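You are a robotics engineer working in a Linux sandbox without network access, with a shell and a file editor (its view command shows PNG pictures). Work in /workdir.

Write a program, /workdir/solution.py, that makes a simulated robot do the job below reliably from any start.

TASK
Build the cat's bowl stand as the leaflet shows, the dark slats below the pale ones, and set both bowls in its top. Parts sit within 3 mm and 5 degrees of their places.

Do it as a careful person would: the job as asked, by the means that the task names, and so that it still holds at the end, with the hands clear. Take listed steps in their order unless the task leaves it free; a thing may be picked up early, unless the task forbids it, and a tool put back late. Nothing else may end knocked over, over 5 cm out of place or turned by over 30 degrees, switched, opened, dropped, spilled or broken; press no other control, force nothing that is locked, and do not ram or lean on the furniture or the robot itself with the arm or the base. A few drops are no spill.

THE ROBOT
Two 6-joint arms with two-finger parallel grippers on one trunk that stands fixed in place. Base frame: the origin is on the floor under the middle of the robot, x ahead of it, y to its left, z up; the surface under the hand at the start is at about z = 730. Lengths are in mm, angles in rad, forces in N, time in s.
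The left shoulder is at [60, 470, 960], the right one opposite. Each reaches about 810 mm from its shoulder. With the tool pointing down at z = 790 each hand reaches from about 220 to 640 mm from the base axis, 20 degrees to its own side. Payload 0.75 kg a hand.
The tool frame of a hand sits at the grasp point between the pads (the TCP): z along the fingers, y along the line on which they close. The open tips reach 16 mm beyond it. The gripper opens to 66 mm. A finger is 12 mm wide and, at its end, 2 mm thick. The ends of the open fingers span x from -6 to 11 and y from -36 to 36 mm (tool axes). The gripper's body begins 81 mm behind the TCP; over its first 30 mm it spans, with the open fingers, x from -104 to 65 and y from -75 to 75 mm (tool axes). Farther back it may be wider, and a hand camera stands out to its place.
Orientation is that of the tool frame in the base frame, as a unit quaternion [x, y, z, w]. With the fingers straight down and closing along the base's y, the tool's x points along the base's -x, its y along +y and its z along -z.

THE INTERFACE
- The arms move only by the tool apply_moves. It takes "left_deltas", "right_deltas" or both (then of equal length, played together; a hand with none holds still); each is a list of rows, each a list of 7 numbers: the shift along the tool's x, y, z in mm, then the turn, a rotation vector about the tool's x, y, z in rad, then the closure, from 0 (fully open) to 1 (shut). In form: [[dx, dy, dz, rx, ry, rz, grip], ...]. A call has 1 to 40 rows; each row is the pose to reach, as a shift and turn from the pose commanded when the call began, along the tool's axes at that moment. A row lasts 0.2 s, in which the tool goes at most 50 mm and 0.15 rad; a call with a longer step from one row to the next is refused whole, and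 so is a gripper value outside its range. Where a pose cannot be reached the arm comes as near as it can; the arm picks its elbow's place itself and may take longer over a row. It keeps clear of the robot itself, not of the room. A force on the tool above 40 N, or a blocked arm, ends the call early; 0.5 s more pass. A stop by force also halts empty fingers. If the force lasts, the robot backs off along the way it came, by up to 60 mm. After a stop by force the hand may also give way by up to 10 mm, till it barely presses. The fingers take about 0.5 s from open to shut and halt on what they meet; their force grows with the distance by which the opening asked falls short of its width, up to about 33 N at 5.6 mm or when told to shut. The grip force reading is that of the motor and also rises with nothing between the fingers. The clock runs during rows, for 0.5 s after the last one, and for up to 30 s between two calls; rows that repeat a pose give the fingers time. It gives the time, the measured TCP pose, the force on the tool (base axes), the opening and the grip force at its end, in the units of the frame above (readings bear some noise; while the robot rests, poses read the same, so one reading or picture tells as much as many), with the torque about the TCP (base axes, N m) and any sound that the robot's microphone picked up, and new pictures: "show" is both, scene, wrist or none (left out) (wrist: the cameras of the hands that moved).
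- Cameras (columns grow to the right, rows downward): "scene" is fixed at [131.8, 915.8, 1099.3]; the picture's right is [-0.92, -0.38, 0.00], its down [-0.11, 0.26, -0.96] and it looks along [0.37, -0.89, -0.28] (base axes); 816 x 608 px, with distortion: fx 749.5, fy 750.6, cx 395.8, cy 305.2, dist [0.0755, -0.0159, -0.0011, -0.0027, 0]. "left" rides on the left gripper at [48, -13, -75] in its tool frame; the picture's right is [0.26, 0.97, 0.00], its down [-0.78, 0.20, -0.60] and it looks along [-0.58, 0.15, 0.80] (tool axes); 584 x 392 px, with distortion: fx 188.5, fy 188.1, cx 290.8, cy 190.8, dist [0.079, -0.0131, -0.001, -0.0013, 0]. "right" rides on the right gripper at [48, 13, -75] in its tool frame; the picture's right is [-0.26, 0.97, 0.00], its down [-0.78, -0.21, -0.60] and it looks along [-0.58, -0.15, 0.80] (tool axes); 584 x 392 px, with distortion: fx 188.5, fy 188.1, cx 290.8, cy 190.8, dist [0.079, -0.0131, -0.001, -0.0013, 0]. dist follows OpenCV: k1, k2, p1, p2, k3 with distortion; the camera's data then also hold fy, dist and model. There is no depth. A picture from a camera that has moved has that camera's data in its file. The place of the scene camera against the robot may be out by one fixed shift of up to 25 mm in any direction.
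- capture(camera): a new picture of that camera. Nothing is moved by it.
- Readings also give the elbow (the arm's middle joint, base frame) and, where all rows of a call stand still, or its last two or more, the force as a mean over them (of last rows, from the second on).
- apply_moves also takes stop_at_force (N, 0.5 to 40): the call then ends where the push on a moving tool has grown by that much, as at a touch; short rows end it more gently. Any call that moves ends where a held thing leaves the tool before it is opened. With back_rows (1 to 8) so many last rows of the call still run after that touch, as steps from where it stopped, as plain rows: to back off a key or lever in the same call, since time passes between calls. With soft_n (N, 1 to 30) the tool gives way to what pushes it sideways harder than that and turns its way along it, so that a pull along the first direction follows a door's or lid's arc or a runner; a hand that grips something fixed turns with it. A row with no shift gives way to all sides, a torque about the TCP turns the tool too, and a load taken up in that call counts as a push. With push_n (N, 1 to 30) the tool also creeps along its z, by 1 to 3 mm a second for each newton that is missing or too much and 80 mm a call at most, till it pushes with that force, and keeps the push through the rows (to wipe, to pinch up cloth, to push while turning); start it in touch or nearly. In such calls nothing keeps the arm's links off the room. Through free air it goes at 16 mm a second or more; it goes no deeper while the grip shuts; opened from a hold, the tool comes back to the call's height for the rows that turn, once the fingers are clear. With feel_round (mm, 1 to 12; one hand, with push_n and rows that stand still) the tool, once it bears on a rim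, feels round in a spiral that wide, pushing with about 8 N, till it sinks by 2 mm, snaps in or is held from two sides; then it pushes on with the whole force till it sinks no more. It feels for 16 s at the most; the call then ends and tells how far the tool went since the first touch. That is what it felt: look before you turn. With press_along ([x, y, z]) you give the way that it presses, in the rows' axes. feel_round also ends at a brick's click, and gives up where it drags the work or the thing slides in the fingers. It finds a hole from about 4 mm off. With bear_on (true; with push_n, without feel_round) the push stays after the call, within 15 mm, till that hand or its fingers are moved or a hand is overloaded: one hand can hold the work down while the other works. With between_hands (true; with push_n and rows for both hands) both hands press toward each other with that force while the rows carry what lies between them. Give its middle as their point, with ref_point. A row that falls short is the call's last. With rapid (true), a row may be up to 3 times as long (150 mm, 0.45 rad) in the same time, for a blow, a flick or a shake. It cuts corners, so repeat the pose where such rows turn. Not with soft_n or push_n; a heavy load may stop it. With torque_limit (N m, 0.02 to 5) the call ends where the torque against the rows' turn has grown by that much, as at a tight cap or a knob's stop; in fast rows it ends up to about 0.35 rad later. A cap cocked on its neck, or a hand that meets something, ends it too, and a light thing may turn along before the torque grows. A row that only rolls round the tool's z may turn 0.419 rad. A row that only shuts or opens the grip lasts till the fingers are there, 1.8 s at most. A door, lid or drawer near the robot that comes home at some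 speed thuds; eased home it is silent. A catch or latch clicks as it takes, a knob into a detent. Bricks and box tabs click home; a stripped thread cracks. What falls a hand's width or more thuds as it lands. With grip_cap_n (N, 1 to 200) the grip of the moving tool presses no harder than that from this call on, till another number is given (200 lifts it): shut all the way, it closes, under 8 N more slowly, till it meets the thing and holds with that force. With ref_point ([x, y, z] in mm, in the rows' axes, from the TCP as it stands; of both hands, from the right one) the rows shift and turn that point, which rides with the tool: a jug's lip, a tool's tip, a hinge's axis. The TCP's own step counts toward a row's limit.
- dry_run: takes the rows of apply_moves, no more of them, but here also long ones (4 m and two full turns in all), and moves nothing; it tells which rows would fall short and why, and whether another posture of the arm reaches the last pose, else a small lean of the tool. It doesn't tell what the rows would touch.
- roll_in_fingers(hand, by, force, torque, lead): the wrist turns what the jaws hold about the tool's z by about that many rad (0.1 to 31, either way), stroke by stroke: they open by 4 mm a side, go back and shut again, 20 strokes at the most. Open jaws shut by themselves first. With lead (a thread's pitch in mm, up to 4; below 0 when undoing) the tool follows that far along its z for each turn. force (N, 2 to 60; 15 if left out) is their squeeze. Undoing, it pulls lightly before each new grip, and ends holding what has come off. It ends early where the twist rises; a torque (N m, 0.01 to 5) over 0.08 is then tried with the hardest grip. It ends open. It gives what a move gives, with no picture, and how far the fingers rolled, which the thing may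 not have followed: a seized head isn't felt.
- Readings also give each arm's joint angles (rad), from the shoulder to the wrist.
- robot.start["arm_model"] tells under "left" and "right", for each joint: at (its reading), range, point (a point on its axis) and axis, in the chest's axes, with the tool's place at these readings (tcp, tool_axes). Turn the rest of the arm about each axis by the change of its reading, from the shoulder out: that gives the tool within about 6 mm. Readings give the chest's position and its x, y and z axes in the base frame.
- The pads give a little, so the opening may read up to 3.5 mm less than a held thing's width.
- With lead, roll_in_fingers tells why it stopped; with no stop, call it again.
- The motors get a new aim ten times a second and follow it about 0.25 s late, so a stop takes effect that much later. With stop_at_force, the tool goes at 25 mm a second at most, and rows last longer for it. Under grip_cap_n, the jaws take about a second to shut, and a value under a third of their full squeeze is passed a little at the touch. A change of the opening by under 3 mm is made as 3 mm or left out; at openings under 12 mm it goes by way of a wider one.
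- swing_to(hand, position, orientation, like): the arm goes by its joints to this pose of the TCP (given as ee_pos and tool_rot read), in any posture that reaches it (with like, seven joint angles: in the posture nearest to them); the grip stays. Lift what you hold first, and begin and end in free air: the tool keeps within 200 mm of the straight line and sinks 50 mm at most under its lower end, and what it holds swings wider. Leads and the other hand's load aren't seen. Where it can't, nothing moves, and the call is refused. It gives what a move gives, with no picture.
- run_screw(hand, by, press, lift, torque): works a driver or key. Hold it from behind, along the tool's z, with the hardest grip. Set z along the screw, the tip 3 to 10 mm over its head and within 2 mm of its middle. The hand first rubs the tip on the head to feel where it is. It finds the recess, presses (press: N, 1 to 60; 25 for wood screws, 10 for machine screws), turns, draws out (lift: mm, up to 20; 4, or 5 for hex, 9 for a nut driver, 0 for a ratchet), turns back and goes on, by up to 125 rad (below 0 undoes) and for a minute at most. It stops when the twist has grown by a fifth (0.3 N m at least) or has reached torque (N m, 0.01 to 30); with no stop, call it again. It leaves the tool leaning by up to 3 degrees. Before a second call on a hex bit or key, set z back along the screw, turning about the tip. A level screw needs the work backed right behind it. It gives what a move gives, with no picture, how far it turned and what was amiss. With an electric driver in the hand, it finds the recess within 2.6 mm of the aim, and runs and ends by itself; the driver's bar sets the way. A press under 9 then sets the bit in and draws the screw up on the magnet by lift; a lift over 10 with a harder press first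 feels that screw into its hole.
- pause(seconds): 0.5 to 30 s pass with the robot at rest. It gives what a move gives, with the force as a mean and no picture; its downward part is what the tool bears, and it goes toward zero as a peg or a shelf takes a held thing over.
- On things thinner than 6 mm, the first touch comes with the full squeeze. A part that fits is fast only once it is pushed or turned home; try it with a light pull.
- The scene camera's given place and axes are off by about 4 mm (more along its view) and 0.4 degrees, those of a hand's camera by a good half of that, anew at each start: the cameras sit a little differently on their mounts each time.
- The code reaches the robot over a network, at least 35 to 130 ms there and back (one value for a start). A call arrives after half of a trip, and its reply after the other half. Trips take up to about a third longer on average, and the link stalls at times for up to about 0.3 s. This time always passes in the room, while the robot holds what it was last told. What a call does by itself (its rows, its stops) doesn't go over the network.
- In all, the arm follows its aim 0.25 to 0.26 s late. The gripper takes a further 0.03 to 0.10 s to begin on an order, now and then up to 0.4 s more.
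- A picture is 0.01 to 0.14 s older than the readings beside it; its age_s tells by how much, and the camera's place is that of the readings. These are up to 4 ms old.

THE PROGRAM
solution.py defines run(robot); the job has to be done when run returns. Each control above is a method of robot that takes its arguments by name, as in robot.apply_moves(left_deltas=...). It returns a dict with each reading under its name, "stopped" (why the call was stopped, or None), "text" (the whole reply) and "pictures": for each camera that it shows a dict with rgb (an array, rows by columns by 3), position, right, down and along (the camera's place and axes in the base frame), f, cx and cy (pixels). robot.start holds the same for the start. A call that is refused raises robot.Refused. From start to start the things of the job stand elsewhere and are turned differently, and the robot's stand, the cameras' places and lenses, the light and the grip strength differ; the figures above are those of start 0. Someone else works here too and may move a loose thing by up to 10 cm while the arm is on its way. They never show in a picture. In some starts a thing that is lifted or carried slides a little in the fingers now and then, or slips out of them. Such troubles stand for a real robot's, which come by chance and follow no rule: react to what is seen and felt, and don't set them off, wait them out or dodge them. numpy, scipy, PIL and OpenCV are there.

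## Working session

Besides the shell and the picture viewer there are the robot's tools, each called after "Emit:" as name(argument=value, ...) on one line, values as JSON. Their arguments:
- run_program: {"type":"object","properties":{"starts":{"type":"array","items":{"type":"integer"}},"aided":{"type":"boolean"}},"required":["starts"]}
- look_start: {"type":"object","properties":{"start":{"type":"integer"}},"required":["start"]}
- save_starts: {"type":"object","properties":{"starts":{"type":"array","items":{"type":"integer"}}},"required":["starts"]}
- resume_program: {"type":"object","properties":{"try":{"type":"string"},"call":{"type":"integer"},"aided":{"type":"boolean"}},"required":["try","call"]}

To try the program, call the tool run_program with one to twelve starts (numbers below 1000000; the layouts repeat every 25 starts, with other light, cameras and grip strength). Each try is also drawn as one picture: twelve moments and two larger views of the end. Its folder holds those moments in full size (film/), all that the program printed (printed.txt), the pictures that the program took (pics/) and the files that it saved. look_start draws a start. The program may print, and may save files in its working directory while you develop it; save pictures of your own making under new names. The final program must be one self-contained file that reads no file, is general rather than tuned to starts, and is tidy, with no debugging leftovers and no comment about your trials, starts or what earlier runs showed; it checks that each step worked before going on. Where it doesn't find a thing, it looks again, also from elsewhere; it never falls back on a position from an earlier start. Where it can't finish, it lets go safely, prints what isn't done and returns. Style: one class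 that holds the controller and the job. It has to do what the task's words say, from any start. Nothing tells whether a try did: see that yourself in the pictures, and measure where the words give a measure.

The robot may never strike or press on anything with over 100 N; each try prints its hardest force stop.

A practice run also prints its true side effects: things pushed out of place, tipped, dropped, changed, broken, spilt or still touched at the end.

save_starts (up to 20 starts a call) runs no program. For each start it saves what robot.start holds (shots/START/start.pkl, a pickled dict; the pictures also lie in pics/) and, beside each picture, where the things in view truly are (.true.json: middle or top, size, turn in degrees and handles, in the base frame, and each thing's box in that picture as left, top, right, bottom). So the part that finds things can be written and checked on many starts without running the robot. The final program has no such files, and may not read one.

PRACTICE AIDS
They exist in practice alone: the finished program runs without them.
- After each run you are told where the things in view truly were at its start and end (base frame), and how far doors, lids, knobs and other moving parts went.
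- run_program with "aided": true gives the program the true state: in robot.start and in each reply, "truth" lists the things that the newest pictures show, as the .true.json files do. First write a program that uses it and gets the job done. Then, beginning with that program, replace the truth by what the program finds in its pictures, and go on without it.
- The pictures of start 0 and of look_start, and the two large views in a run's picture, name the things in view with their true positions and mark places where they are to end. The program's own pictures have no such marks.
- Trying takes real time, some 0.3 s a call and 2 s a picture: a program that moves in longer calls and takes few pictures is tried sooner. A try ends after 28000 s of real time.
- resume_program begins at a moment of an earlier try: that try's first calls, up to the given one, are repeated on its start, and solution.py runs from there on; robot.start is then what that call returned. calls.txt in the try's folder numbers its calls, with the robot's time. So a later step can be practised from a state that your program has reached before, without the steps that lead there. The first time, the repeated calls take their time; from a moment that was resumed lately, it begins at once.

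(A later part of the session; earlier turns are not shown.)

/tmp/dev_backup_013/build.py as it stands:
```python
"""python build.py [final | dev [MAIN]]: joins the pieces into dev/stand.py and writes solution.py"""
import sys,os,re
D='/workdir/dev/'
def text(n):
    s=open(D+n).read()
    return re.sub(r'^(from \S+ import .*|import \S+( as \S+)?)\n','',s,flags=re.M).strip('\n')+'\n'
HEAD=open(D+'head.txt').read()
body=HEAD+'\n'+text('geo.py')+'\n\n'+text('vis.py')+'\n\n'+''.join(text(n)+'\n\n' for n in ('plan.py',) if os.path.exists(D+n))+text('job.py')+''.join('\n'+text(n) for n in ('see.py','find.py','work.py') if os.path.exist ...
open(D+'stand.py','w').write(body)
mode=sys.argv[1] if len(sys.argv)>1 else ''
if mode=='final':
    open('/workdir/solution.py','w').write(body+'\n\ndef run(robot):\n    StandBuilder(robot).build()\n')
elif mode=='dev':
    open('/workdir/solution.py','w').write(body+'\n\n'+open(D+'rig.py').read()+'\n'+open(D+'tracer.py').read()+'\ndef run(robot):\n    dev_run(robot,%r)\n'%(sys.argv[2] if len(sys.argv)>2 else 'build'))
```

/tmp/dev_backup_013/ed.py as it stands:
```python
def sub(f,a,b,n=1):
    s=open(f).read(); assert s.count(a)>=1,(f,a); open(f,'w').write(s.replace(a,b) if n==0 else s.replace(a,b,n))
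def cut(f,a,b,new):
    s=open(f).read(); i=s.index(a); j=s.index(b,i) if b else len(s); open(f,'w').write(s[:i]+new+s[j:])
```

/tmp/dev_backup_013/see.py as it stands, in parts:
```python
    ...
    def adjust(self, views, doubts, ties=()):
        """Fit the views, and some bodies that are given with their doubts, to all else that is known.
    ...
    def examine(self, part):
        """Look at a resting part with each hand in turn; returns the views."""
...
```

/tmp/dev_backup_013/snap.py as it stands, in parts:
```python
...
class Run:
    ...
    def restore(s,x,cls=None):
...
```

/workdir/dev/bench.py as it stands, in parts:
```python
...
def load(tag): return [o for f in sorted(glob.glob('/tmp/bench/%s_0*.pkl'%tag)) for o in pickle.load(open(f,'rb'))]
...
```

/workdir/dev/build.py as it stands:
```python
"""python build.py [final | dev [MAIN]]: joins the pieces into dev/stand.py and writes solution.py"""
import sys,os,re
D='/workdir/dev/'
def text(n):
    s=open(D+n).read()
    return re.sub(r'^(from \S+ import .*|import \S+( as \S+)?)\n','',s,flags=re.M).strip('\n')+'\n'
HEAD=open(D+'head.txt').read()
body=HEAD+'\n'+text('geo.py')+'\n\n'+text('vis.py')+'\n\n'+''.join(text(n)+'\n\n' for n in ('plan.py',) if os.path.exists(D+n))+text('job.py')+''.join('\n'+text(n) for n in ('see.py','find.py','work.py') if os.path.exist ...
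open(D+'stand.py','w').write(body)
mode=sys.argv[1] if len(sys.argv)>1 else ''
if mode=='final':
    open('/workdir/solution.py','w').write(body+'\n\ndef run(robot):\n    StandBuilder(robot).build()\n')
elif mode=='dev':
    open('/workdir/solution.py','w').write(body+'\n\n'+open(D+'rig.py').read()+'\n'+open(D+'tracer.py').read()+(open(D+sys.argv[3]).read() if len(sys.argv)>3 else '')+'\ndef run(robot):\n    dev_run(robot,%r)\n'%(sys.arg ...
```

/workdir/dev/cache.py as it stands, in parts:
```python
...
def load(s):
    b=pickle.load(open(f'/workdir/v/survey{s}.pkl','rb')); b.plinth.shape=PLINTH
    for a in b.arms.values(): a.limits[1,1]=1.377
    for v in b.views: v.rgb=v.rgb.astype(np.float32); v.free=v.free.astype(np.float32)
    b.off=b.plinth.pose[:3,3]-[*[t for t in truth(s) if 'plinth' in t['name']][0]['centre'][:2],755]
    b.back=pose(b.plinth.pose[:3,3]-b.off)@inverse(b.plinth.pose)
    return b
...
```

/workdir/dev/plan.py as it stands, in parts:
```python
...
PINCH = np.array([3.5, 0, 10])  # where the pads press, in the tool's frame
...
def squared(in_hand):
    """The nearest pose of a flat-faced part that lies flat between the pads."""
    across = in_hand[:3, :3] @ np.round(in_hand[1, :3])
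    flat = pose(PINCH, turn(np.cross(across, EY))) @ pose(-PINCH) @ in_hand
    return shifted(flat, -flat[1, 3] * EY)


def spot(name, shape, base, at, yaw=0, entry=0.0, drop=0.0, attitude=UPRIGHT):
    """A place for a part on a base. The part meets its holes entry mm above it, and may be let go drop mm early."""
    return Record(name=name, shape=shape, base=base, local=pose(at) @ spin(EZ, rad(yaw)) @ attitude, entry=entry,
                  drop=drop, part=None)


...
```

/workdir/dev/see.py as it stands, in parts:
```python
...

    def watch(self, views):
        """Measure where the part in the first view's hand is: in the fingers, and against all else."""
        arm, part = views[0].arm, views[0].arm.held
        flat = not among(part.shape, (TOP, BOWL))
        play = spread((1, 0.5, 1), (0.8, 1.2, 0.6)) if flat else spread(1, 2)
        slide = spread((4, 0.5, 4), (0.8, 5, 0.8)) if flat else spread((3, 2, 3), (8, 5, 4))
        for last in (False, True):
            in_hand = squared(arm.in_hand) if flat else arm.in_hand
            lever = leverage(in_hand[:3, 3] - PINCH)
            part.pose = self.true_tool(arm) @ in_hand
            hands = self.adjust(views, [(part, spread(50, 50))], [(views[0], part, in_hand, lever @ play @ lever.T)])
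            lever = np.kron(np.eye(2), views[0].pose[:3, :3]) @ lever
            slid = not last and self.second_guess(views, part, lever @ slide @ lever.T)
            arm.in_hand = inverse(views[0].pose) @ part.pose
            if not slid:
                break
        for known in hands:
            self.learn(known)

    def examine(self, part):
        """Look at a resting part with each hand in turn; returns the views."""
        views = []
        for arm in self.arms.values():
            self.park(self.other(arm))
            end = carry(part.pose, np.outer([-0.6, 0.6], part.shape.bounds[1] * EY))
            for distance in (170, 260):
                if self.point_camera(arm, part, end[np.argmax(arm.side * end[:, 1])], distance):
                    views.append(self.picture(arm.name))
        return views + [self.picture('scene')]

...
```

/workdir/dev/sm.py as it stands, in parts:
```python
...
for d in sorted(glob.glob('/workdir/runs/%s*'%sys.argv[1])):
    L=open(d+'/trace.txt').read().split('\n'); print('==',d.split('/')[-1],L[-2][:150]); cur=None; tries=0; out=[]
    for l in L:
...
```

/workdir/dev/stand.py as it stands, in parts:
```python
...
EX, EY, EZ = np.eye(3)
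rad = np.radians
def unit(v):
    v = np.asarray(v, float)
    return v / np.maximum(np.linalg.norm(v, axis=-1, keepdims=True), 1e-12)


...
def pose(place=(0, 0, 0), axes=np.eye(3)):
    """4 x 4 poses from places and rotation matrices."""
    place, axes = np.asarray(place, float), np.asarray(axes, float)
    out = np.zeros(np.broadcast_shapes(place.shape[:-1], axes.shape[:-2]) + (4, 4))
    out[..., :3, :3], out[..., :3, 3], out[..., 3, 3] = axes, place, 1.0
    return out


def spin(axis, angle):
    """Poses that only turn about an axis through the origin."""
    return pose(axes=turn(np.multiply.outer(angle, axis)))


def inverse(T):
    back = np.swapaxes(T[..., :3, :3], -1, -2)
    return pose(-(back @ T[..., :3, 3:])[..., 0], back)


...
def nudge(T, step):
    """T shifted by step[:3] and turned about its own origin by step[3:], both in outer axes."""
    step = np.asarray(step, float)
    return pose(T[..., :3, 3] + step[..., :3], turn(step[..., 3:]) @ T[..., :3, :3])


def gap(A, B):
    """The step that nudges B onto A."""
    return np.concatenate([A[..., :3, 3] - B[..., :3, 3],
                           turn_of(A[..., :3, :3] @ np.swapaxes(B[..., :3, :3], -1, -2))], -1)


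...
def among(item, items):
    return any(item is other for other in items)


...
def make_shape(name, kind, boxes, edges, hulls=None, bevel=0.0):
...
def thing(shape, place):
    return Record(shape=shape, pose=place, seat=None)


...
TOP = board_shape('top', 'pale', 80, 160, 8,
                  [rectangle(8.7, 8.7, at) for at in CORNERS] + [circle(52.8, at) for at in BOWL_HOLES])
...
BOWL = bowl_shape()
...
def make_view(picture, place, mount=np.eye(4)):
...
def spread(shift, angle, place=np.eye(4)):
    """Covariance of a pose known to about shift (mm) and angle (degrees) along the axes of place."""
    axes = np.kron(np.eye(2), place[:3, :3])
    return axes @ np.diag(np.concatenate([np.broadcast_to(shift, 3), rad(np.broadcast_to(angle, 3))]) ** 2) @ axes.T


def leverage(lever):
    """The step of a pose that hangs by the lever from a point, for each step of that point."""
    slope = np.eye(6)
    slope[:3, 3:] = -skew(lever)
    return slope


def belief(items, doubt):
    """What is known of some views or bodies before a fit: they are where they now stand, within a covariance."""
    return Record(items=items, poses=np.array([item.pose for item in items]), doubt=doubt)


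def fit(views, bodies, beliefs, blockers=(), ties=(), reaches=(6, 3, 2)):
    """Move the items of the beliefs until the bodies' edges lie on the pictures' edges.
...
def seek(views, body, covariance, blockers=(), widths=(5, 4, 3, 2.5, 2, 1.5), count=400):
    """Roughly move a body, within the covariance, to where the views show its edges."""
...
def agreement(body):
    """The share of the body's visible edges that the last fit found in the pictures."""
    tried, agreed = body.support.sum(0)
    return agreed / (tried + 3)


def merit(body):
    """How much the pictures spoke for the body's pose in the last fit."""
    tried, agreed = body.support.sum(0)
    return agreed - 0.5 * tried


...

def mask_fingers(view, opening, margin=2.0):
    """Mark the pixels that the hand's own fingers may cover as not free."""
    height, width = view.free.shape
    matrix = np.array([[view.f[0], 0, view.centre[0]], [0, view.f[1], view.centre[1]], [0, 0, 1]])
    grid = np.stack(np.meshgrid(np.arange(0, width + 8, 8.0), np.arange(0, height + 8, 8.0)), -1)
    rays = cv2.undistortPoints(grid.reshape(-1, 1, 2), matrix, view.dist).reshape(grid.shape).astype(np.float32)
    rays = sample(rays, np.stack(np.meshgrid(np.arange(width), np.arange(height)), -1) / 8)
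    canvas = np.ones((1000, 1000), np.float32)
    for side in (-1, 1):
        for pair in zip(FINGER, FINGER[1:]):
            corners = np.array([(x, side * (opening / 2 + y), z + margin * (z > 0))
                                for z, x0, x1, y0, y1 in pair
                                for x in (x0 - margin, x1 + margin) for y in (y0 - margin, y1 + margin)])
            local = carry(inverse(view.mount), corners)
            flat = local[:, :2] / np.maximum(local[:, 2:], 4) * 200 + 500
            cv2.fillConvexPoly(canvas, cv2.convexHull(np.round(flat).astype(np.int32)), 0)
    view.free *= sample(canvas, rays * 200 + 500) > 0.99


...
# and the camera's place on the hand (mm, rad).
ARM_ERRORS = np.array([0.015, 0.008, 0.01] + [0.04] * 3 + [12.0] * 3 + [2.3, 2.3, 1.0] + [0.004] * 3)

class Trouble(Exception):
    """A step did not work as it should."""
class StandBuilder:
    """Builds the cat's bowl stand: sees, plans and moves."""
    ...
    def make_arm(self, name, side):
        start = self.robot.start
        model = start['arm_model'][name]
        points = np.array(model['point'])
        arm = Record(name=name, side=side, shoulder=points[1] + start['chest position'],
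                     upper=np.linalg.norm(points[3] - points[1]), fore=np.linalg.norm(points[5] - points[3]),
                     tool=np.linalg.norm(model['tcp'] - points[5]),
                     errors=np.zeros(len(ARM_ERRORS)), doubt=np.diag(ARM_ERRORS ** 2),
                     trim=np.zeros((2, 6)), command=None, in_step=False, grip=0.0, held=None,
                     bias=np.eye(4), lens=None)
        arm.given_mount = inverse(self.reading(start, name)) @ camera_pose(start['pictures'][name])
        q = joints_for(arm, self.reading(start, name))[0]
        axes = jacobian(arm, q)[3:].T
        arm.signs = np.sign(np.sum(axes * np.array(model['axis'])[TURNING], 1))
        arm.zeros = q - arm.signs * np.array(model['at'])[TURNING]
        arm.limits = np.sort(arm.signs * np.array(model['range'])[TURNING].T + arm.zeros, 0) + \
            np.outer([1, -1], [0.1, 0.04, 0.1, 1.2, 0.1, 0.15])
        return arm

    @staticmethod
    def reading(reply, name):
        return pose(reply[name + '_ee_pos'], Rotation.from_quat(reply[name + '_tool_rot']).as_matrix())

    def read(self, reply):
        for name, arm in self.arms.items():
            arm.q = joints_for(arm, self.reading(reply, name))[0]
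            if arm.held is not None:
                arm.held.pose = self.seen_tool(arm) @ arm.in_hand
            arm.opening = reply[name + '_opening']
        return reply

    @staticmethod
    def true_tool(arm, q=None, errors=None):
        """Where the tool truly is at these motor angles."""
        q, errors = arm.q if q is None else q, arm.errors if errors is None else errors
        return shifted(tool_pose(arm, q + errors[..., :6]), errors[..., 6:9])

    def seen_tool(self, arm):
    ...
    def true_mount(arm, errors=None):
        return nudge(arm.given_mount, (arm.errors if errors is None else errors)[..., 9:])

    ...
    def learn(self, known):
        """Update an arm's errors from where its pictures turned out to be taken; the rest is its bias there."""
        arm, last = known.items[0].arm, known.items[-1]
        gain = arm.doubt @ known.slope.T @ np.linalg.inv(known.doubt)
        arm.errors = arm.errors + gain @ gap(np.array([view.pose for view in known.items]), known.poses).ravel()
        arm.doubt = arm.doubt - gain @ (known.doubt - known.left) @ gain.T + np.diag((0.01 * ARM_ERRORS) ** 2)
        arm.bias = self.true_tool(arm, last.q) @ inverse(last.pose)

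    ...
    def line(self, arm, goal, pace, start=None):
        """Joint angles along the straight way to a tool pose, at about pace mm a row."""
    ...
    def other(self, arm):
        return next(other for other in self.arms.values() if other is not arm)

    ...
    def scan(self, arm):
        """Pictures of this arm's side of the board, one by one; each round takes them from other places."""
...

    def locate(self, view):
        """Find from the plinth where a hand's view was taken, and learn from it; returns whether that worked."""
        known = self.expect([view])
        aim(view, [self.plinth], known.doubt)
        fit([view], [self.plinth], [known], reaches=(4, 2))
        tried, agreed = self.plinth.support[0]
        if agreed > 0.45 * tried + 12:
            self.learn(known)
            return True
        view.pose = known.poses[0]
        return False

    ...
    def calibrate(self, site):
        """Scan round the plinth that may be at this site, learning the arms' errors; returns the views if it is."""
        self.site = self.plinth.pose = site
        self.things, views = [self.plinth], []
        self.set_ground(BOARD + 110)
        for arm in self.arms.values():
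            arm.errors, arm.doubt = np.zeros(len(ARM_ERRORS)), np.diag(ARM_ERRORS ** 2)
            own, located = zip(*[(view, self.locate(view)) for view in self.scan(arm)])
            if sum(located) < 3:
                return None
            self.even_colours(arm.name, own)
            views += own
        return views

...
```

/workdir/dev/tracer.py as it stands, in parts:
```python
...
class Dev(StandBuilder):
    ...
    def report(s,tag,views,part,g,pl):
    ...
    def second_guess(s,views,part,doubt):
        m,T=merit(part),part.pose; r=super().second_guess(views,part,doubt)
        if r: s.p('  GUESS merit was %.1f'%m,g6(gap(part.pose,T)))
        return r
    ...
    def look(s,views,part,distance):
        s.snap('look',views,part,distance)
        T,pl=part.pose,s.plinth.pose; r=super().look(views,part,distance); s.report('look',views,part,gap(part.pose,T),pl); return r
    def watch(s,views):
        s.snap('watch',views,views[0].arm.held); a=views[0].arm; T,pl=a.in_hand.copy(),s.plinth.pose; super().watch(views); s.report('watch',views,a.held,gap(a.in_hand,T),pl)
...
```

```bash
cd /workdir/dev; cat tracer.py rig.py; cat t29.py; cat snap.py bench.py ed.py
```

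```text
import time, traceback, os
np.set_printoptions(precision=2,suppress=True,linewidth=200)
LOGF=[None]
def say(*a):
    s=' '.join(str(x) for x in a)
    if LOGF[0] is None: print(s)
    else: LOGF[0].write(s+'\n'); LOGF[0].flush()
def g6(g): return '[%.1f %.1f %.1f|%.1f %.1f %.1f]'%(*g[:3],*np.degrees(g[3:]))
def tl(T): return 'h%d/l%d'%(np.degrees(np.arctan2(-T[0,1],T[1,1])),np.degrees(np.arctan2(-T[2,0],-T[2,2])))
def overlay(view,bodies,scale=2):
    im=np.clip(view.rgb,0,255).astype(np.uint8)[...,::-1].copy()
    im[view.free<0.5]=im[view.free<0.5]//4*3+np.array([40,0,0],np.uint8)
    im=cv2.resize(im,None,fx=scale,fy=scale,interpolation=cv2.INTER_CUBIC)
    for b in bodies:
        f=edge_points(view,b,bodies,spacing=4)
        if not len(f.at): continue
        f=find_steps(view,b,f,2); ok=((np.abs(f.offset)<0.7)*f.strength).max(1)>0
        for p,n,o in zip(f.at,f.across,ok):
            t=n[::-1]*(1,-1)*1.1; a=((p-t+.5)*scale-.5)*16; c=((p+t+.5)*scale-.5)*16
            cv2.line(im,tuple(int(x) for x in a),tuple(int(x) for x in c),(0,200,0) if o else (255,0,255),1,cv2.LINE_AA,4)
    return im
class Dev(StandBuilder):
    goal=None; out='.'; save=True
    def p(s,*a): say('#%d'%s.robot.n,*a)
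    def note(s,t): s.p('TROUBLE',t)
    def travel(s,arm,goal):
        r=super().travel(arm,goal); g=gap(s.true_tool(arm),goal)
        if np.abs(g[:3]).max()>8: s.p('travel',arm.name,goal[:3,3].round(),'MISS',g6(g))
        return r
    def lower(s,arm,goal,way=EZ,free=True):
        super().lower(arm,goal,way,free); g=gap(s.true_tool(arm),goal)
        h=misfit(arm.held,s.goal)[:,2] if arm.held and s.goal else None
        s.p('  down' if not free else '  low',g6(g),'F%.0f'%s.robot.last[arm.name+'_wrist_force'][2],'' if h is None else 'h %.1f..%.1f'%(h.min(),h.max()))
    def set_grip(s,arm,o):
        super().set_grip(arm,o)
        if o==0: s.p('  shut %.1f'%arm.opening)
    def report(s,tag,views,part,g,pl):
        t='  %s %s %.2f n=%s %s'%(tag,''.join(v.arm.name[0] if v.arm else 's' for v in views),agreement(part),part.support[:,0].round().astype(int),g6(g))
        if s.goal is not None: t+=' goal '+g6(gap(part.pose,where(s.goal)))
        a=views[0].arm; bias=np.linalg.norm((s.seen_tool(a)-s.true_tool(a))[:3,3]) if a else 0
        if bias>1: t+=' bias %.1f'%bias
        if np.abs(gap(s.plinth.pose,pl)[:3]).max()>.7: t+=' PLINTH '+g6(gap(s.plinth.pose,pl))
        for b in s.things:
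            if b is not part and hasattr(b,'support') and b.support[:,0].sum()>50 and agreement(b)<.4: t+=' ?%s%s %.2f/%d'%(b.shape.name,b.pose[:2,3].round().astype(int),agreement(b),b.support[:,0].sum())
        s.p(t+s.err(views,part)); s.dump(views)
    def dump(s,views):
        if not s.save: return
        os.makedirs(s.out+'/ov',exist_ok=True)
        for v in views: cv2.imwrite(s.out+'/ov/%03d%s.jpg'%(v.n,v.arm.name[0] if v.arm else 's'),overlay(v,s.things),[cv2.IMWRITE_JPEG_QUALITY,85])
    def picture(s,name):
        v=super().picture(name); v.n=s.robot.n; v.arms={n:(a.q,a.opening) for n,a in s.arms.items()}; v.truth=s.robot.last.get('truth') or []
        for t in v.truth:
            if 'plinth' in t['name']: s.tp=t
        return v
    tp=None
    def err(s,views,part):
        key={'leg':'leg','dark slat':'dark','pale slat':'pale','end panel':'panel','top':'top','bowl':'bowl'}.get(part.shape.name)
        T=[t for v in views for t in v.truth if key and key in t['name']]
        if not T or not s.tp: return ''
        c=carry(part.pose,np.array([[0,0,-18*(part.shape is BOWL)]]))[0]-s.plinth.pose[:3,3]
        R=spin(EZ,rad((s.tp['yaw']+180)%180-90)-turn_of(s.plinth.pose)[2])[:3,:3]
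        d=min((R@c+np.array(s.tp['centre'])+[0,0,1.5]-t['centre'] for t in T),key=np.linalg.norm)
        return ' ERR%s'%d.round(1) if np.abs(d).max()>2.4 else ''
    def second_guess(s,views,part,doubt):
        m,T=merit(part),part.pose; r=super().second_guess(views,part,doubt)
        if r: s.p('  GUESS merit was %.1f'%m,g6(gap(part.pose,T)))
        return r
    def turn_grooves(s,views,leg,lead=0.0):
        r=super().turn_grooves(views,leg,lead)
        if r and lead: s.p('  GROOVES turned')
        return r
    snapf=None
    def snap(s,kind,views,part,arg=None):
        if s.snapf is None: s.snapf=open(s.out+'/snaps.pkl','wb')
        ix=lambda b: next((k for k,o in enumerate(s.things) if o is b),None)
        pickle.dump(dict(kind=kind,n=s.robot.n,arg=arg,part=ix(part),views=[(v.n,v.arm.name if v.arm else 'scene',v.arms) for v in views],
            things=[(b.shape.name,b.pose,b.seat.name if b.seat else None) for b in s.things],site=s.site,scene_pose=s.scene_pose,balance=dict(s.balance),
            goal=s.goal and (s.goal.name,s.goal.base.shape.name,s.goal.local,s.goal.entry),
            arms={n:dict({k:copy.copy(v) for k,v in vars(a).items() if k not in('held','lens')},held=ix(a.held)) for n,a in s.arms.items()}),s.snapf); s.snapf.flush()
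    def look(s,views,part,distance):
        s.snap('look',views,part,distance)
        T,pl=part.pose,s.plinth.pose; r=super().look(views,part,distance); s.report('look',views,part,gap(part.pose,T),pl); return r
    def watch(s,views):
        s.snap('watch',views,views[0].arm.held); a=views[0].arm; T,pl=a.in_hand.copy(),s.plinth.pose; super().watch(views); s.report('watch',views,a.held,gap(a.in_hand,T),pl)
    def forget(s,b):
        s.p('FORGET',b.shape.name,b.pose[:3,3].round(),'%.2f'%agreement(b) if hasattr(b,'support') else ''); super().forget(b)
    def search_all(s,views):
        old=list(s.things); super().search_all(views)
        s.p('FOUND',' '.join('%s%s:%.2f'%(b.shape.name,b.pose[:3,3].round().astype(int).tolist(),agreement(b)) for b in s.things if not among(b,old)) if s.rounds else len(s.things),'MISSING',[(a.name,n) for a,n in s.missing()])
        if s.rounds or s.missing(): s.dump(views)
    def pick(s,move):
        part=move.part; s.goal=None; s.p('PICK',part.shape.name,part.pose[:3,3].round(),move.arm.name,carry(move.grasp,PINCH[None])[0].round(),tl(part.pose@move.twin@move.grasp),'cost %.1f open %d'%(move.cost,move.opening),'for',move.goal.name)
        return super().pick(move)
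    def set_down(s,arm):
        s.p('SETDOWN',arm.held.shape.name); return super().set_down(arm)
    def put(s,move):
        s.goal=move.goal; s.p('PUT',move.goal.name,where(move.goal)[:3,3].round(),tl(where(move.goal)@inverse(move.arm.in_hand@move.twin)))
        try: return super().put(move)
        finally: s.goal=None
def dev_run(robot,main):
    LOGF[0]=open('trace.txt','w'); t=time.time()
    b=Dev(Logged(robot))
    try: getattr(b,main)()
    except Exception: say(traceback.format_exc()); print(traceback.format_exc()[-300:])
    say('real %.0f s'%(time.time()-t),'cpu %.0f'%time.process_time(),'undone',[x.name for x in b.seats if not x.part])
"""Development wrapper: logs calls and replies (pictures as PNG bytes), and replays them."""
import pickle, copy, cv2, numpy as np
def pack(r):
    r=dict(r)
    if r.get('pictures'):
        r['pictures']={k:{**p,'rgb':cv2.imencode('.png',np.asarray(p['rgb']),[cv2.IMWRITE_PNG_COMPRESSION,1])[1].tobytes()} for k,p in r['pictures'].items()}
    return r
def unpack(r):
    r=dict(r)
    if r.get('pictures'):
        r['pictures']={k:{**p,'rgb':cv2.imdecode(np.frombuffer(p['rgb'],np.uint8),1)} for k,p in r['pictures'].items()}
    return r
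class Logged:
    def __init__(s,robot):
        s._r=robot; s.start=robot.start; s.Refused=robot.Refused; s._f=open('calls.pkl','wb'); s.n=0; s.last=robot.start
        pickle.dump(('start',{},pack(robot.start)),s._f)
    def __getattr__(s,name):
        def call(**k):
            try: r=getattr(s._r,name)(**k)
            except s.Refused as e:
                pickle.dump((name,k,str(e)),s._f); s._f.flush(); raise
            s.n+=1; s.last=r
            pickle.dump((name,k,pack(r)),s._f); s._f.flush(); return r
        return call
def read_log(d):
    L=[]
    with open(d+'/calls.pkl','rb') as f:
        while True:
            try: L.append(pickle.load(f))
            except EOFError: return L
class End(BaseException): pass
class Replay:
    class Refused(Exception): pass
    def __init__(s,d,stop=None):
        s.L=read_log(d); s.start=unpack(s.L[0][2]); s.n=0; s.stop=stop; s.last=s.start
    def __getattr__(s,name):
        def call(**k):
            if s.n+1>=len(s.L) or s.n==s.stop: raise End()
            s.n+=1; nm,kk,r=s.L[s.n]
            if nm!=name or (name=='capture' and kk!=k): raise End(f'diverged at {s.n}: {nm} vs {name}')
            if isinstance(r,str): raise s.Refused(r)
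            s.last=r
            return unpack(r)
        return call
from snap import *
from scipy.optimize import least_squares
from scipy.ndimage import map_coordinates
D=[]
if not os.path.exists('/tmp/tips.pkl'):
  for d in sorted(glob.glob('/workdir/runs/013_*'))+sorted(glob.glob('/workdir/runs/008_*')):
    L=[]
    with open(d+'/calls.pkl','rb') as f:
        for _ in range(45):
            try: L.append(pickle.load(f))
            except EOFError: break
    st=unpack(L[0][2])
    for name in('left','right'):
        P=[unpack(x)['pictures'][name] for nm,k,x in L[1:] if nm=='capture' and k['camera']==name][:9]
        if len(P)<5: continue
        p=dict(P[0]); p['rgb']=np.max([q['rgb'] for q in P],0); p['mean']=np.mean([q['rgb'] for q in P],0)
        D.append((os.path.basename(d),name,p,inverse(StandBuilder.reading(st,name))@camera_pose(st['pictures'][name]),st[name+'_opening']))
  pickle.dump(D,open('/tmp/tips.pkl','wb'))
D=pickle.load(open('/tmp/tips.pkl','rb')); print(len(D))
C=[]
for d,name,p,M,o in D:
    v=make_view(p,np.eye(4),M); g=v.rgb.mean(2); pts=[]
    for side in(-1,1):
        c=pixels(v,np.array([[4.,side*33,16]]))[0]; x0,y0=int(c[0])-30,int(c[1])-30
        w=cv2.resize(g[y0:y0+60,x0:x0+60],None,fx=8,fy=8,interpolation=cv2.INTER_CUBIC)
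        m=(w<(np.percentile(w,15)+np.percentile(w,75))/2).astype(np.uint8)
        k=max(cv2.findContours(m,cv2.RETR_EXTERNAL,cv2.CHAIN_APPROX_NONE)[0],key=len)[::6,0]
        q=(k+.5)/8-.5+(x0,y0); pts.append(q[(np.linalg.norm(q-c,axis=1)<26)&(k.min(1)>3)&(k.max(1)<475)])
    C.append((v,pts,np.array([47.67,-12.6 if name=='left' else 12.6,-75.05]),o))
def model(m,side,o):
    x0,x1,y,a,b,c,e=m
    return np.array([(x0+a*20,side*(33+y+b*20),-4),(x0,side*(33+y),16),(x1,side*(33+y),16),(x1+c*30,side*(33+y+e*30),-14)])
def res(z,show=False):
    out=[]
    for k,(v,pts,nom,o) in enumerate(C):
        t=z[7+3*k:10+3*k]; v.mount=pose(nom+t,v.mount[:3,:3]); r=[]
        for side,q in zip((-1,1),pts):
            P=pixels(v,model(z[:7],side,o)); A,B=P[:-1],P[1:]; u=np.clip(np.einsum('nki,ki->nk',q[:,None]-A,B-A)/((B-A)**2).sum(1),0,1)
            r.append(np.linalg.norm(q[:,None]-A-u[...,None]*(B-A),axis=2).min(1))
        r=np.concatenate(r); out+=[r/.3*.3,t/[2.3,2.3,2.3]]
        if show: print(D[k][0][-7:],D[k][1][0],o,(nom+t).round(1),'res %.2f %.2f'%(np.median(r),np.percentile(r,90)))
    return np.concatenate(out)
z=least_squares(res,np.r_[-2,10,0,-.4,.1,.2,.08,np.zeros(3*len(C))],loss='soft_l1',f_scale=1).x
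print(z[:7].round(3)); res(z,True); print(z[7:].reshape(-1,3).mean(0),z[7:].reshape(-1,3).std(0))
from t9 import *
import glob
exec(open('/workdir/dev/tracer.py').read())
SH={s.name:s for s,_ in KIT}
class Run:
    def __init__(s,name):
        s.d=glob.glob('/workdir/runs/'+name)[0]; s.R=Replay(s.d); s.snaps=[]
        with open(s.d+'/snaps.pkl','rb') as f:
            while True:
                try: s.snaps.append(pickle.load(f))
                except EOFError: break
    def at(s,n): return next(x for x in s.snaps if x['n']==n)
    def restore(s,x,cls=None):
        b=(cls or Dev)(s.R); b.snap=lambda *a:None; b.save=False; b.out='/tmp'
        for n,p,seat in x['things']:
            o={'plinth':b.plinth,'rack':b.rack}.get(n) or thing(SH[n],p); o.pose=p; b.things.append(o)
            if seat: o.seat=next(t for t in b.seats if t.name==seat); o.seat.part=o
        b.site,b.scene_pose,b.balance=x['site'],x['scene_pose'],x['balance']; b.set_ground(BOARD)
        for n,a in x['arms'].items():
            vars(b.arms[n]).update(copy.deepcopy(a)); b.arms[n].held=None if a['held'] is None else b.things[a['held']]
        views=[]
        for n,name,arms in x['views']:
            for k,(q,o) in arms.items(): b.arms[k].q,b.arms[k].opening=q,o
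            s.R.n=n-1; views.append(b.picture(name))
        if x['goal']: g=x['goal']; b.goal=Record(name=g[0],base=b.plinth if g[1]=='plinth' else b.rack,local=g[2],entry=g[3])
        return b,views,b.things[x['part']]
"""bench.py TAG RUNGLOB...: re-runs all snapshots with the present code; results to /tmp/bench/TAG_run.pkl. bench.py -r TAG..: report"""
import sys,os,glob,pickle,time
os.environ['OMP_NUM_THREADS']=os.environ['OPENBLAS_NUM_THREADS']='1'
import numpy as np
os.makedirs('/tmp/bench',exist_ok=True)
def one(a):
    tag,name=a
    import snap as S, cv2
    cv2.setNumThreads(1)
    from snap import Run,StandBuilder,carry,gap,turn_of,spin,EZ,rad,BOWL,agreement,squared,inverse,Trouble
    r=Run(name); out=[]; last=None; tp=None; S.LOGF[0]=open(os.devnull,"w")
    for x in r.snaps:
        b,views,part=r.restore(x)
        if os.environ.get('ONLY') and not any(k in x['kind']+' '+part.shape.name for k in os.environ['ONLY'].split(',')): last=None; continue
        arm=views[0].arm; t=time.process_time(); first=False; fail=None
        if x['kind']=='watch':
            if last is not None and last[0]==x['part']:
                tw=last[1]@part.shape.twins; arm.in_hand=tw[np.argmin(np.linalg.norm(gap(tw,arm.in_hand)[:,3:],axis=1))]
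            else: first=True
            before=arm.in_hand.copy(); arm.opening=x['arms'][arm.name]['opening']
            if not hasattr(arm,'width'): arm.width=arm.opening
            try: StandBuilder.watch(b,views)
            except Trouble as e: fail=str(e)
            last=(x['part'],arm.in_hand.copy()); ch=gap(arm.in_hand,before); sq=gap(arm.in_hand,squared(arm.in_hand))
        else:
            StandBuilder.look(b,views,part,x['arg']); last=None; ch=sq=np.zeros(6)
        key={'leg':'leg','dark slat':'dark','pale slat':'pale','end panel':'panel','top':'top','bowl':'bowl'}.get(part.shape.name)
        T=[t for v in views for t in v.truth if key in t['name']]; tp=b.tp or tp
        if not T or not tp: continue
        c=carry(part.pose,np.array([[0,0,-18*(part.shape is BOWL)]]))[0]-b.plinth.pose[:3,3]
        dy=rad((tp['yaw']+180)%180-90)-turn_of(b.plinth.pose)[2]; R=spin(EZ,dy)[:3,:3]
        D=[R@c+np.array(tp['centre'])+[0,0,1.5]-t['centre'] for t in T]; k=np.argmin(np.linalg.norm(D,axis=1))
        tilt=np.degrees(np.arccos(min(abs(part.pose[2,2]),1))); tt=min(T[k]['tilt'],180-T[k]['tilt'])
        yaw=(np.degrees(np.arctan2(part.pose[1,1],part.pose[0,1])+dy)-T[k]['yaw']+45)%90-45
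        out.append(dict(run=name,n=x['n'],kind=x['kind'],part=part.shape.name,first=first,nv=len(views),d=D[k],tilt=tilt-tt,yaw=yaw if tt<20 and part.shape is not BOWL else 0,ch=ch,sq=sq,ag=agreement(part),cpu=time.process_time()-t,goal=x['goal'] and x['goal'][0],fail=fail))
    pickle.dump(out,open('/tmp/bench/%s_%s.pkl'%(tag,name),'wb'))
def load(tag): return [o for f in sorted(glob.glob('/tmp/bench/%s_0*.pkl'%tag)) for o in pickle.load(open(f,'rb'))]
def report(tags):
    O={t:load(t) for t in tags}
    rms=lambda a,c: np.sqrt(np.mean(np.minimum(np.abs(a),c)**2,0))
    for kind in('watch','look'):
      for part in('leg','dark slat','pale slat','end panel','top','bowl'):
        for t in tags:
            o=[x for x in O[t] if x['kind']==kind and x['part']==part and not x['first']]
            if not o: continue
            d=np.array([x['d'] for x in o]); ch=np.array([x['ch'] for x in o]); sq=np.array([x['sq'] for x in o])
            print('%-5s %-9s %-4s n=%3d d=%s >1.6:%2d tilt %.2f yaw %.2f ag %.2f cpu %.2f'%(kind,part,t,len(o),rms(d,4).round(2),(np.abs(d[:,:2]).max(1)>1.6).sum(),rms([x['tilt'] for x in o],5),rms([x['yaw'] for x in o],5),np.mean([x['ag'] for x in o]),np.mean([x['cpu'] for x in o])),
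                  'ch %s %s sq %s'%(rms(ch[:,:3],4).round(2),np.degrees(rms(ch[:,3:],.1)).round(2),np.degrees(rms(sq[:,[3,5]],.1)).round(2)) if kind=='watch' else '')
def worst(tag,lim):
    for x in load(tag):
        if np.abs(x['d']).max()>lim+2*(x['part']=='bowl') or abs(x['tilt'])>1.2*lim+2 or x['fail']: print(x['run'][4:],x['n'],x['kind'],x['part'],'first'*x['first'],x['nv'],x['d'].round(1),'tilt %.1f yaw %.1f ag %.2f'%(x['tilt'],x['yaw'],x['ag']),x['fail'] or '')
if __name__=='__main__':
    if sys.argv[1]=='-r': report(sys.argv[2:])
    elif sys.argv[1]=='-w': worst(sys.argv[2],float(sys.argv[3]))
    else:
        from multiprocessing import Pool
        names=[os.path.basename(d) for g in sys.argv[2:] for d in sorted(glob.glob('/workdir/runs/'+g+'*'))]
        for f in glob.glob('/tmp/bench/%s_0*.pkl'%sys.argv[1]): os.remove(f)
        with Pool(2,maxtasksperchild=1) as p: p.map(one,[(sys.argv[1],n) for n in names],1)
def sub(f,a,b,n=1):
    s=open(f).read(); assert s.count(a)>=1,(f,a); open(f,'w').write(s.replace(a,b) if n==0 else s.replace(a,b,n))
def cut(f,a,b,new):
    s=open(f).read(); i=s.index(a); j=s.index(b,i) if b else len(s); open(f,'w').write(s[:i]+new+s[j:])
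```

```bash
cd /workdir/dev; cp -r /workdir/dev /tmp/dev_backup_014; cat > /tmp/e1.py <<'EOF'
from ed import *
sub('vis.py','''def mask_fingers(view''','''def fingertip_shape(opening):
    """The outlines of both fingertips, as the hand's own camera sees them."""
    outline = np.array([(-8.65, 1.9, -4), (-1.65, 0.1, 16), (8.65, 0.1, 16), (11.95, 21.7, -14)]) + opening / 2 * EY
    edges = [(a, b, -EZ, EZ) for line in (outline, outline * (1, -1, 1)) for a, b in zip(line, line[1:])]
    return make_shape('fingertips', 'plain', [np.zeros((2, 3))], [edges])


def mask_fingers(view''')
sub('see.py','''    def locate(self, view):''','''    @staticmethod
    def gauge_camera(arm, views):
        """Find the camera's place on the hand from the fingertips, which alone are dark in all its views."""
        view, tips = Record(**vars(views[0])), thing(fingertip_shape(arm.opening), pose())
        view.rgb, view.free = np.max([other.rgb for other in views], 0), np.ones_like(view.free)
        view.pose, view.robot = pose(), []
        fit([view], [tips], [belief([tips], spread(2.5, 0.01))], reaches=(8, 5, 3, 2))
        if agreement(tips) > 0.5:
            arm.mount = inverse(tips.pose) @ view.mount

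    def locate(self, view):''')
sub('see.py','''            own, located = zip(*[(view, self.locate(view)) for view in self.scan(arm)])
            if sum(located) < 3:
                return None
''','''            own = list(self.scan(arm))
            self.gauge_camera(arm, own)
            if sum(self.locate(view) for view in own) < 3:
                return None
''')
sub('see.py','arm.given_mount','arm.mount',0)
sub('job.py','arm.given_mount = ','arm.mount = ')
sub('job.py','return nudge(arm.given_mount, (arm.errors if errors is None else errors)[..., 9:])','return nudge(np.eye(4), (arm.errors if errors is None else errors)[..., 9:]) @ arm.mount')
sub('job.py','[2.3, 2.3, 1.0]','[0.4, 0.4, 0.7]')
EOF
PYTHONPATH=. python /tmp/e1.py; python build.py; cat > t30.py <<'EOF'
from stand import *
import pickle,types
np.set_printoptions(precision=1,suppress=True)
D=pickle.load(open('/tmp/tips.pkl','rb'))
import stand
for d,name,p,M,o in D:
    v=make_view(p,np.eye(4),M); arm=Record(opening=o,mount=M)
    ag=[]
    f=stand.agreement
    stand.agreement=lambda b:(ag.append((f(b),b.support[0,0])),f(b))[1]
    StandBuilder.gauge_camera(arm,[v]); stand.agreement=f
    print(d[-7:],name[0],M[:3,3],arm.mount[:3,3],'%.2f %d'%ag[0])
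EOF
python t30.py > /tmp/a.txt; python t29.py | sed -n 3,40p > /tmp/b.txt; paste /tmp/a.txt /tmp/b.txt | cut -c1-150
```

```text
start25 l [ 47.  -11.6 -74.6] [ 46.5 -13.1 -71.4] 0.95 58	start25 l 66.0 [ 46.6 -13.1 -71.3] res 0.16 0.41
start25 r [ 46.6  11.5 -75.3] [ 47.6  14.1 -79. ] 0.83 51	start25 r 66.0 [ 47.8  14.1 -78.9] res 0.25 0.72
start26 l [ 46.6 -12.4 -74.7] [ 46.  -11.4 -76.3] 0.93 54	start26 l 66.1 [ 46.1 -11.4 -76. ] res 0.12 0.30
start26 r [ 47.3  10.8 -75.1] [ 51.2  12.  -77.3] 0.95 52	start26 r 66.1 [ 51.2  12.  -77.3] res 0.11 0.28
start28 l [ 47.  -12.1 -74.8] [ 45.9 -13.7 -73. ] 0.95 58	start28 l 66.0 [ 46.  -13.7 -72.8] res 0.19 0.42
start28 r [ 47.   11.6 -75.3] [ 50.3  13.3 -76.8] 0.95 52	start28 r 66.0 [ 50.4  13.3 -76.8] res 0.11 0.33
start29 l [ 47.1 -11.5 -74.8] [ 46.6 -12.2 -76.1] 0.94 53	start29 l 66.0 [ 46.8 -12.3 -76.2] res 0.15 0.46
start29 r [ 46.1  11.9 -75.5] [ 44.6  15.8 -71. ] 0.95 58	start29 r 66.0 [ 44.6  15.7 -70.8] res 0.13 0.44
start30 l [ 48.7 -13.2 -75.1] [ 46.3 -12.2 -72.3] 0.95 57	start30 l 65.9 [ 46.5 -12.1 -72.1] res 0.09 0.28
start30 r [ 48.3  13.7 -75.3] [ 50.5  14.9 -73.4] 0.95 53	start30 r 65.9 [ 50.6  14.9 -73.5] res 0.11 0.39
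start31 l [ 48.4 -12.  -74.8] [ 50.2 -11.7 -77.1] 0.95 52	start31 l 66.0 [ 50.3 -11.7 -77.2] res 0.21 0.50
start31 r [ 46.4  13.5 -75.4] [ 47.1  12.1 -75.6] 0.95 53	start31 r 66.0 [ 47.1  12.1 -75.5] res 0.12 0.24
start32 l [ 47.4 -12.  -74.6] [ 47.1 -14.  -75. ] 0.90 54	start32 l 65.9 [ 47.4 -14.  -75. ] res 0.15 0.35
start32 r [ 46.5  12.1 -75.2] [ 48.9  11.8 -76.7] 0.95 52	start32 r 65.9 [ 49.1  11.8 -76.9] res 0.12 0.32
start33 l [ 48.5 -12.2 -75. ] [ 49.7 -13.6 -79.7] 0.92 50	start33 l 66.0 [ 49.9 -13.6 -79.8] res 0.11 0.30
start33 r [ 46.9  14.  -75.3] [ 43.8  12.8 -71. ] 0.94 59	start33 r 66.0 [ 43.9  12.8 -70.6] res 0.14 0.32
start10 l [ 47.4 -13.2 -75. ] [ 46.9 -10.  -76.3] 0.94 56	start10 l 66.0 [ 47.1  -9.9 -76.1] res 0.12 0.30
start10 r [ 48.4  11.6 -75.6] [ 46.7  12.  -74.6] 0.95 55	start10 r 66.0 [ 46.8  12.  -74.5] res 0.21 0.44
start12 l [ 47.1 -11.9 -74.6] [ 49.8 -10.4 -77.1] 0.94 52	start12 l 66.1 [ 49.8 -10.3 -76.9] res 0.10 0.22
start12 r [ 46.7  11.1 -75.4] [ 49.5  12.3 -78.2] 0.95 52	start12 r 66.1 [ 49.5  12.3 -78.2] res 0.16 0.35
start13 l [ 47.4 -13.4 -75. ] [ 47.6 -11.4 -74.1] 0.95 55	start13 l 66.0 [ 47.7 -11.4 -73.9] res 0.09 0.24
start13 r [ 48.7  12.1 -75.2] [ 47.   12.9 -75. ] 0.95 54	start13 r 66.0 [ 47.   12.9 -74.7] res 0.13 0.31
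start17 l [ 47.1 -13.4 -74.7] [ 48.  -12.9 -72.5] 0.95 57	start17 l 65.9 [ 48.1 -12.9 -72.4] res 0.11 0.30
start17 r [ 49.   11.8 -75.4] [ 47.2  12.  -72.4] 0.95 57	start17 r 65.9 [ 47.2  12.  -72.3] res 0.11 0.28
start18 l [ 47.2 -11.6 -74.9] [ 43.3 -10.1 -74.2] 0.92 59	start18 l 66.0 [ 43.4 -10.  -73.9] res 0.12 0.34
start18 r [ 46.   12.  -75.7] [ 48.   16.4 -77.3] 0.95 51	start18 r 66.0 [ 48.1  16.4 -77.5] res 0.17 0.41
start22 l [ 47.7 -11.4 -74.7] [ 44.8  -9.6 -73.5] 0.94 59	start22 l 65.9 [ 45.   -9.6 -73.3] res 0.10 0.27
start22 r [ 45.7  12.3 -75.5] [ 50.7  11.4 -74.5] 0.95 52	start22 r 65.9 [ 50.8  11.4 -74.6] res 0.11 0.39
_start3 l [ 46.5 -12.4 -74.5] [ 50.8 -14.8 -78.5] 0.91 50	_start3 l 66.0 [ 51.  -14.7 -78.5] res 0.16 0.37
_start3 r [ 46.8  11.1 -75.3] [ 45.7  14.5 -73.7] 0.94 57	_start3 r 66.0 [ 45.8  14.5 -73.4] res 0.10 0.33
_start5 l [ 46.6 -12.5 -74.7] [ 47.3 -12.  -74.2] 0.95 55	_start5 l 66.0 [ 47.4 -12.  -74.2] res 0.13 0.28
_start5 r [ 47.6  11.1 -75.2] [ 47.8  13.2 -73.1] 0.95 57	_start5 r 66.0 [ 47.9  13.2 -72.9] res 0.12 0.25
	[0.05 0.58 0.12] [2.04 1.48 2.4 ]
```

```bash
cd /workdir/runs; grep -o ' ?[a-z ]*\[[^]]*\] [0-9.]*/[0-9]*' 013_*/trace.txt | awk -F: '{print $1 $2}' | sed 's/\/trace.txt//' | awk '{n=split($NF,a,"/"); if (a[2]>70) print}' | head -60; cd ../dev; python slips.py 013 | head -30
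```

```text
013_start25 ?leg[654 197] 0.39/157
013_start26 ?leg[381 -98] 0.05/372
013_start28 ?leg[630 205] 0.36/202
013_start28 ?leg[630 203] 0.36/108
013_start30 ?top[499  71] 0.37/108
013_start32 ?leg[373  73] 0.11/346
== _start25 20 picks
  #49 grooved leg: [+5 dz -13 tilt 90>179]
  #129 grooved leg: [+5 dz -18 tilt 90>0]
  #181 grooved leg: [+5 dz -18 tilt 90>1]
  #318 dark side slat: [+2 dz -18 tilt 11>7] [+27 dz -9 tilt 1>4]
  #393 pale side slat: [+31 dz 7 tilt 4>0]
  #446 pale side slat: [+5 dz -10 tilt 0>2]
  #498 end panel: [+2 dz -8 tilt 0>5] [+4 dz 8 tilt 5>3]
  #525 end panel: [+2 dz -9 tilt 0>4]
  #581 cat bowl: [+4 dz 7 tilt 3>2]
  #605 cat bowl: [+2 dz -5 tilt 0>5]
== _start26 4 picks
  #123 grooved leg: [#124 open 27>15] [+2 dz -31 tilt 0>1]
== _start28 16 picks
  #210 pale side slat: [+2 dz -39 tilt 0>0] [+5 dz -74 tilt 0>0] [+9 dz 28 tilt 0>0]
  #273 pale side slat: [+5 dz -6 tilt 0>3]
  #441 cat bowl: [+5 dz 11 tilt 22>1]
  #488 cat bowl: [+2 dz -4 tilt 0>5]
== _start29 19 picks
  #363 dark side slat: [+2 dz -40 tilt 0>0] [+5 dz -53 tilt 0>0] [+9 dz 17 tilt 0>0] [+12 dz 12 tilt 0>0]
  #529 cat bowl: [+2 dz -4 tilt 0>5]
  #553 cat bowl: [#554 open 7>5] [+2 dz -13 tilt 0>13] [+4 dz 13 tilt 13>1]
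== _start30 16 picks
  #88 grooved leg: [+4 dz -8 tilt 56>1]
  #498 cat bowl: [+4 dz 9 tilt 6>0]
  #523 cat bowl: [+6 dz 12 tilt 3>2]
== _start31 18 picks
  #74 grooved leg: [+5 dz -6 tilt 1>0]
  #483 stand top: [+5 dz -14 tilt 1>2]
  #513 cat bowl: [+4 dz 6 tilt 4>1]
```

```bash
cd /workdir/dev; cat > /tmp/e2.py <<'EOF'
from ed import *
cut('see.py','    def second_guess(','    def look(','''    def second_guess(self, views, part, doubt, elsewhere=()):
        """Search more widely for a part, and move it if it fits clearly better there; returns whether it did."""
        others = [body for body in self.things if body is not part]
        best, place = merit(part) + 3 + 0.04 * part.support[:, 0].sum(), None
        for k, start in enumerate([part.pose, *elsewhere]):
            guess = thing(part.shape, start)
            seek(views, guess, doubt, others)
            fit(views, [guess], [belief([guess], doubt)], others, reaches=(3, 2))
            step = gap(guess.pose, start)
            score = merit(guess) - 0.5 * step @ np.linalg.solve(doubt, step) - 3 * (k > 0)
            if score > best and agreement(guess) > 0.5:
                best, place = score, guess.pose
        if place is not None:
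            part.pose = place
        return place is not None

''')
cut('see.py','    def watch(','    def examine(','''    def watch(self, views):
        """Measure where the part in the first view's hand is, in the fingers and against all else.

        Returns whether it is seen.
        """
        arm, part = views[0].arm, views[0].arm.held
        if arm.opening < 3:
            raise Trouble(f'the {part.shape.name} has slipped out')
        flat = not among(part.shape, (TOP, BOWL))
        play = spread((1, 0.5, 1), (0.8, 1.2, 0.6)) if flat else spread(1, 2)
        slide = spread((4, 0.5, 4), (0.8, 5, 0.8)) if flat else spread((3, 2, 3), (8, 5, 4))
        for last in (False, True):
            in_hand = squared(arm.in_hand) if flat else arm.in_hand
            lever = leverage(in_hand[:3, 3] - PINCH)
            part.pose = self.true_tool(arm) @ in_hand
            hands = self.adjust(views, [(part, spread(50, 50))], [(views[0], part, in_hand, lever @ play @ lever.T)])
            tool = views[0].pose
            lever = np.kron(np.eye(2), tool[:3, :3]) @ lever
            slid = not last and self.second_guess(views, part, lever @ slide @ lever.T, slips(tool, in_hand))
            arm.in_hand = inverse(tool) @ part.pose
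            if not slid:
                break
        for known in hands:
            self.learn(known)
        return agreement(part) > 0.5

''')
sub('plan.py','''def spot(name''','''def slips(tool, in_hand):
    """Where a held part would be after sliding down or tipping between the pads."""
    down = -unit(tool[2, :3] * (1, 0, 1))
    return [tool @ pose(PINCH + slide * down) @ spin(EY, rad(tip)) @ pose(-PINCH) @ in_hand
            for slide, tip in ((12, 0), (24, 0), (34, 0), (4, 18), (4, -18))]


def spot(name''')
sub('tracer.py','''    def second_guess(s,views,part,doubt):
        m,T=merit(part),part.pose; r=super().second_guess(views,part,doubt)''','''    def second_guess(s,views,part,doubt,elsewhere=()):
        m,T=merit(part),part.pose; r=super().second_guess(views,part,doubt,elsewhere)''')
sub('tracer.py',"super().watch(views); s.report('watch',views,a.held,gap(a.in_hand,T),pl)","r=super().watch(views); s.report('watch',views,a.held,gap(a.in_hand,T),pl); return r")
sub('snap.py',"        views=[]\n","""        for a in b.arms.values():
            if hasattr(a,'given_mount'): a.mount=nudge(a.given_mount,a.errors[9:]); a.errors=np.r_[a.errors[:9],np.zeros(6)]; a.doubt[9:]=0; a.doubt[:,9:]=0; a.doubt[9:,9:]=np.diag(ARM_ERRORS[9:]**2)/4
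        views=[]
""")
EOF
PYTHONPATH=. python /tmp/e2.py; python build.py; cat > t31.py <<'EOF'
from snap import *
import time
for name,ns in (('013_start26',[125]),('013_start32',[79]),('013_start25',[500,527]),('013_start33',[507,535])):
    r=Run(name)
    for n in ns:
        x=min(r.snaps,key=lambda x:abs(x['n']-n)); b,views,part=r.restore(x); t=time.process_time()
        print(name,x['n'],x['kind'],part.shape.name,'open',views[0].arm.opening); b.watch(views); print('   cpu %.1f'%(time.process_time()-t))
EOF
python t31.py
```

```text
013_start26 125 watch leg open 14.8
#125   GUESS merit was -6.0 [-0.6 0.0 -29.5|-0.7 -1.0 0.3]
#125   watch r 0.90 n=[47] [2.1 0.2 29.9|-0.5 0.0 -0.1]
   cpu 0.4
013_start32 79 watch leg open 14.8
#79   GUESS merit was -3.0 [-0.3 -0.1 -27.6|-0.5 1.4 0.3]
#79   watch r 0.82 n=[148] [17.5 -0.6 21.9|0.9 1.5 -0.0]
   cpu 0.5
013_start25 500 watch end panel open 7.0
#500   watch r 0.66 n=[58] [-0.1 0.0 0.1|0.1 -0.4 -0.0] ERR[-1.   2.1  8.3]
   cpu 0.3
013_start25 527 watch end panel open 7.0
#527   watch l 0.72 n=[49] [1.6 -0.3 0.6|-0.1 1.7 -0.3] ERR[0.3 0.1 7.6]
   cpu 0.3
013_start33 507 watch top open 29.8
#507   GUESS merit was -55.7 [0.5 0.7 -2.9|-24.2 0.2 2.8]
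#507   watch l 0.87 n=[135] [3.1 0.1 3.8|-0.5 -24.9 -0.6]
   cpu 0.5
013_start33 535 watch top open 29.4
#535   GUESS merit was -52.1 [-0.5 -1.0 -3.3|-26.6 0.5 3.9]
#535   watch l 0.85 n=[132] [2.1 0.2 4.1|-0.7 -25.2 -0.4]
   cpu 0.5
```

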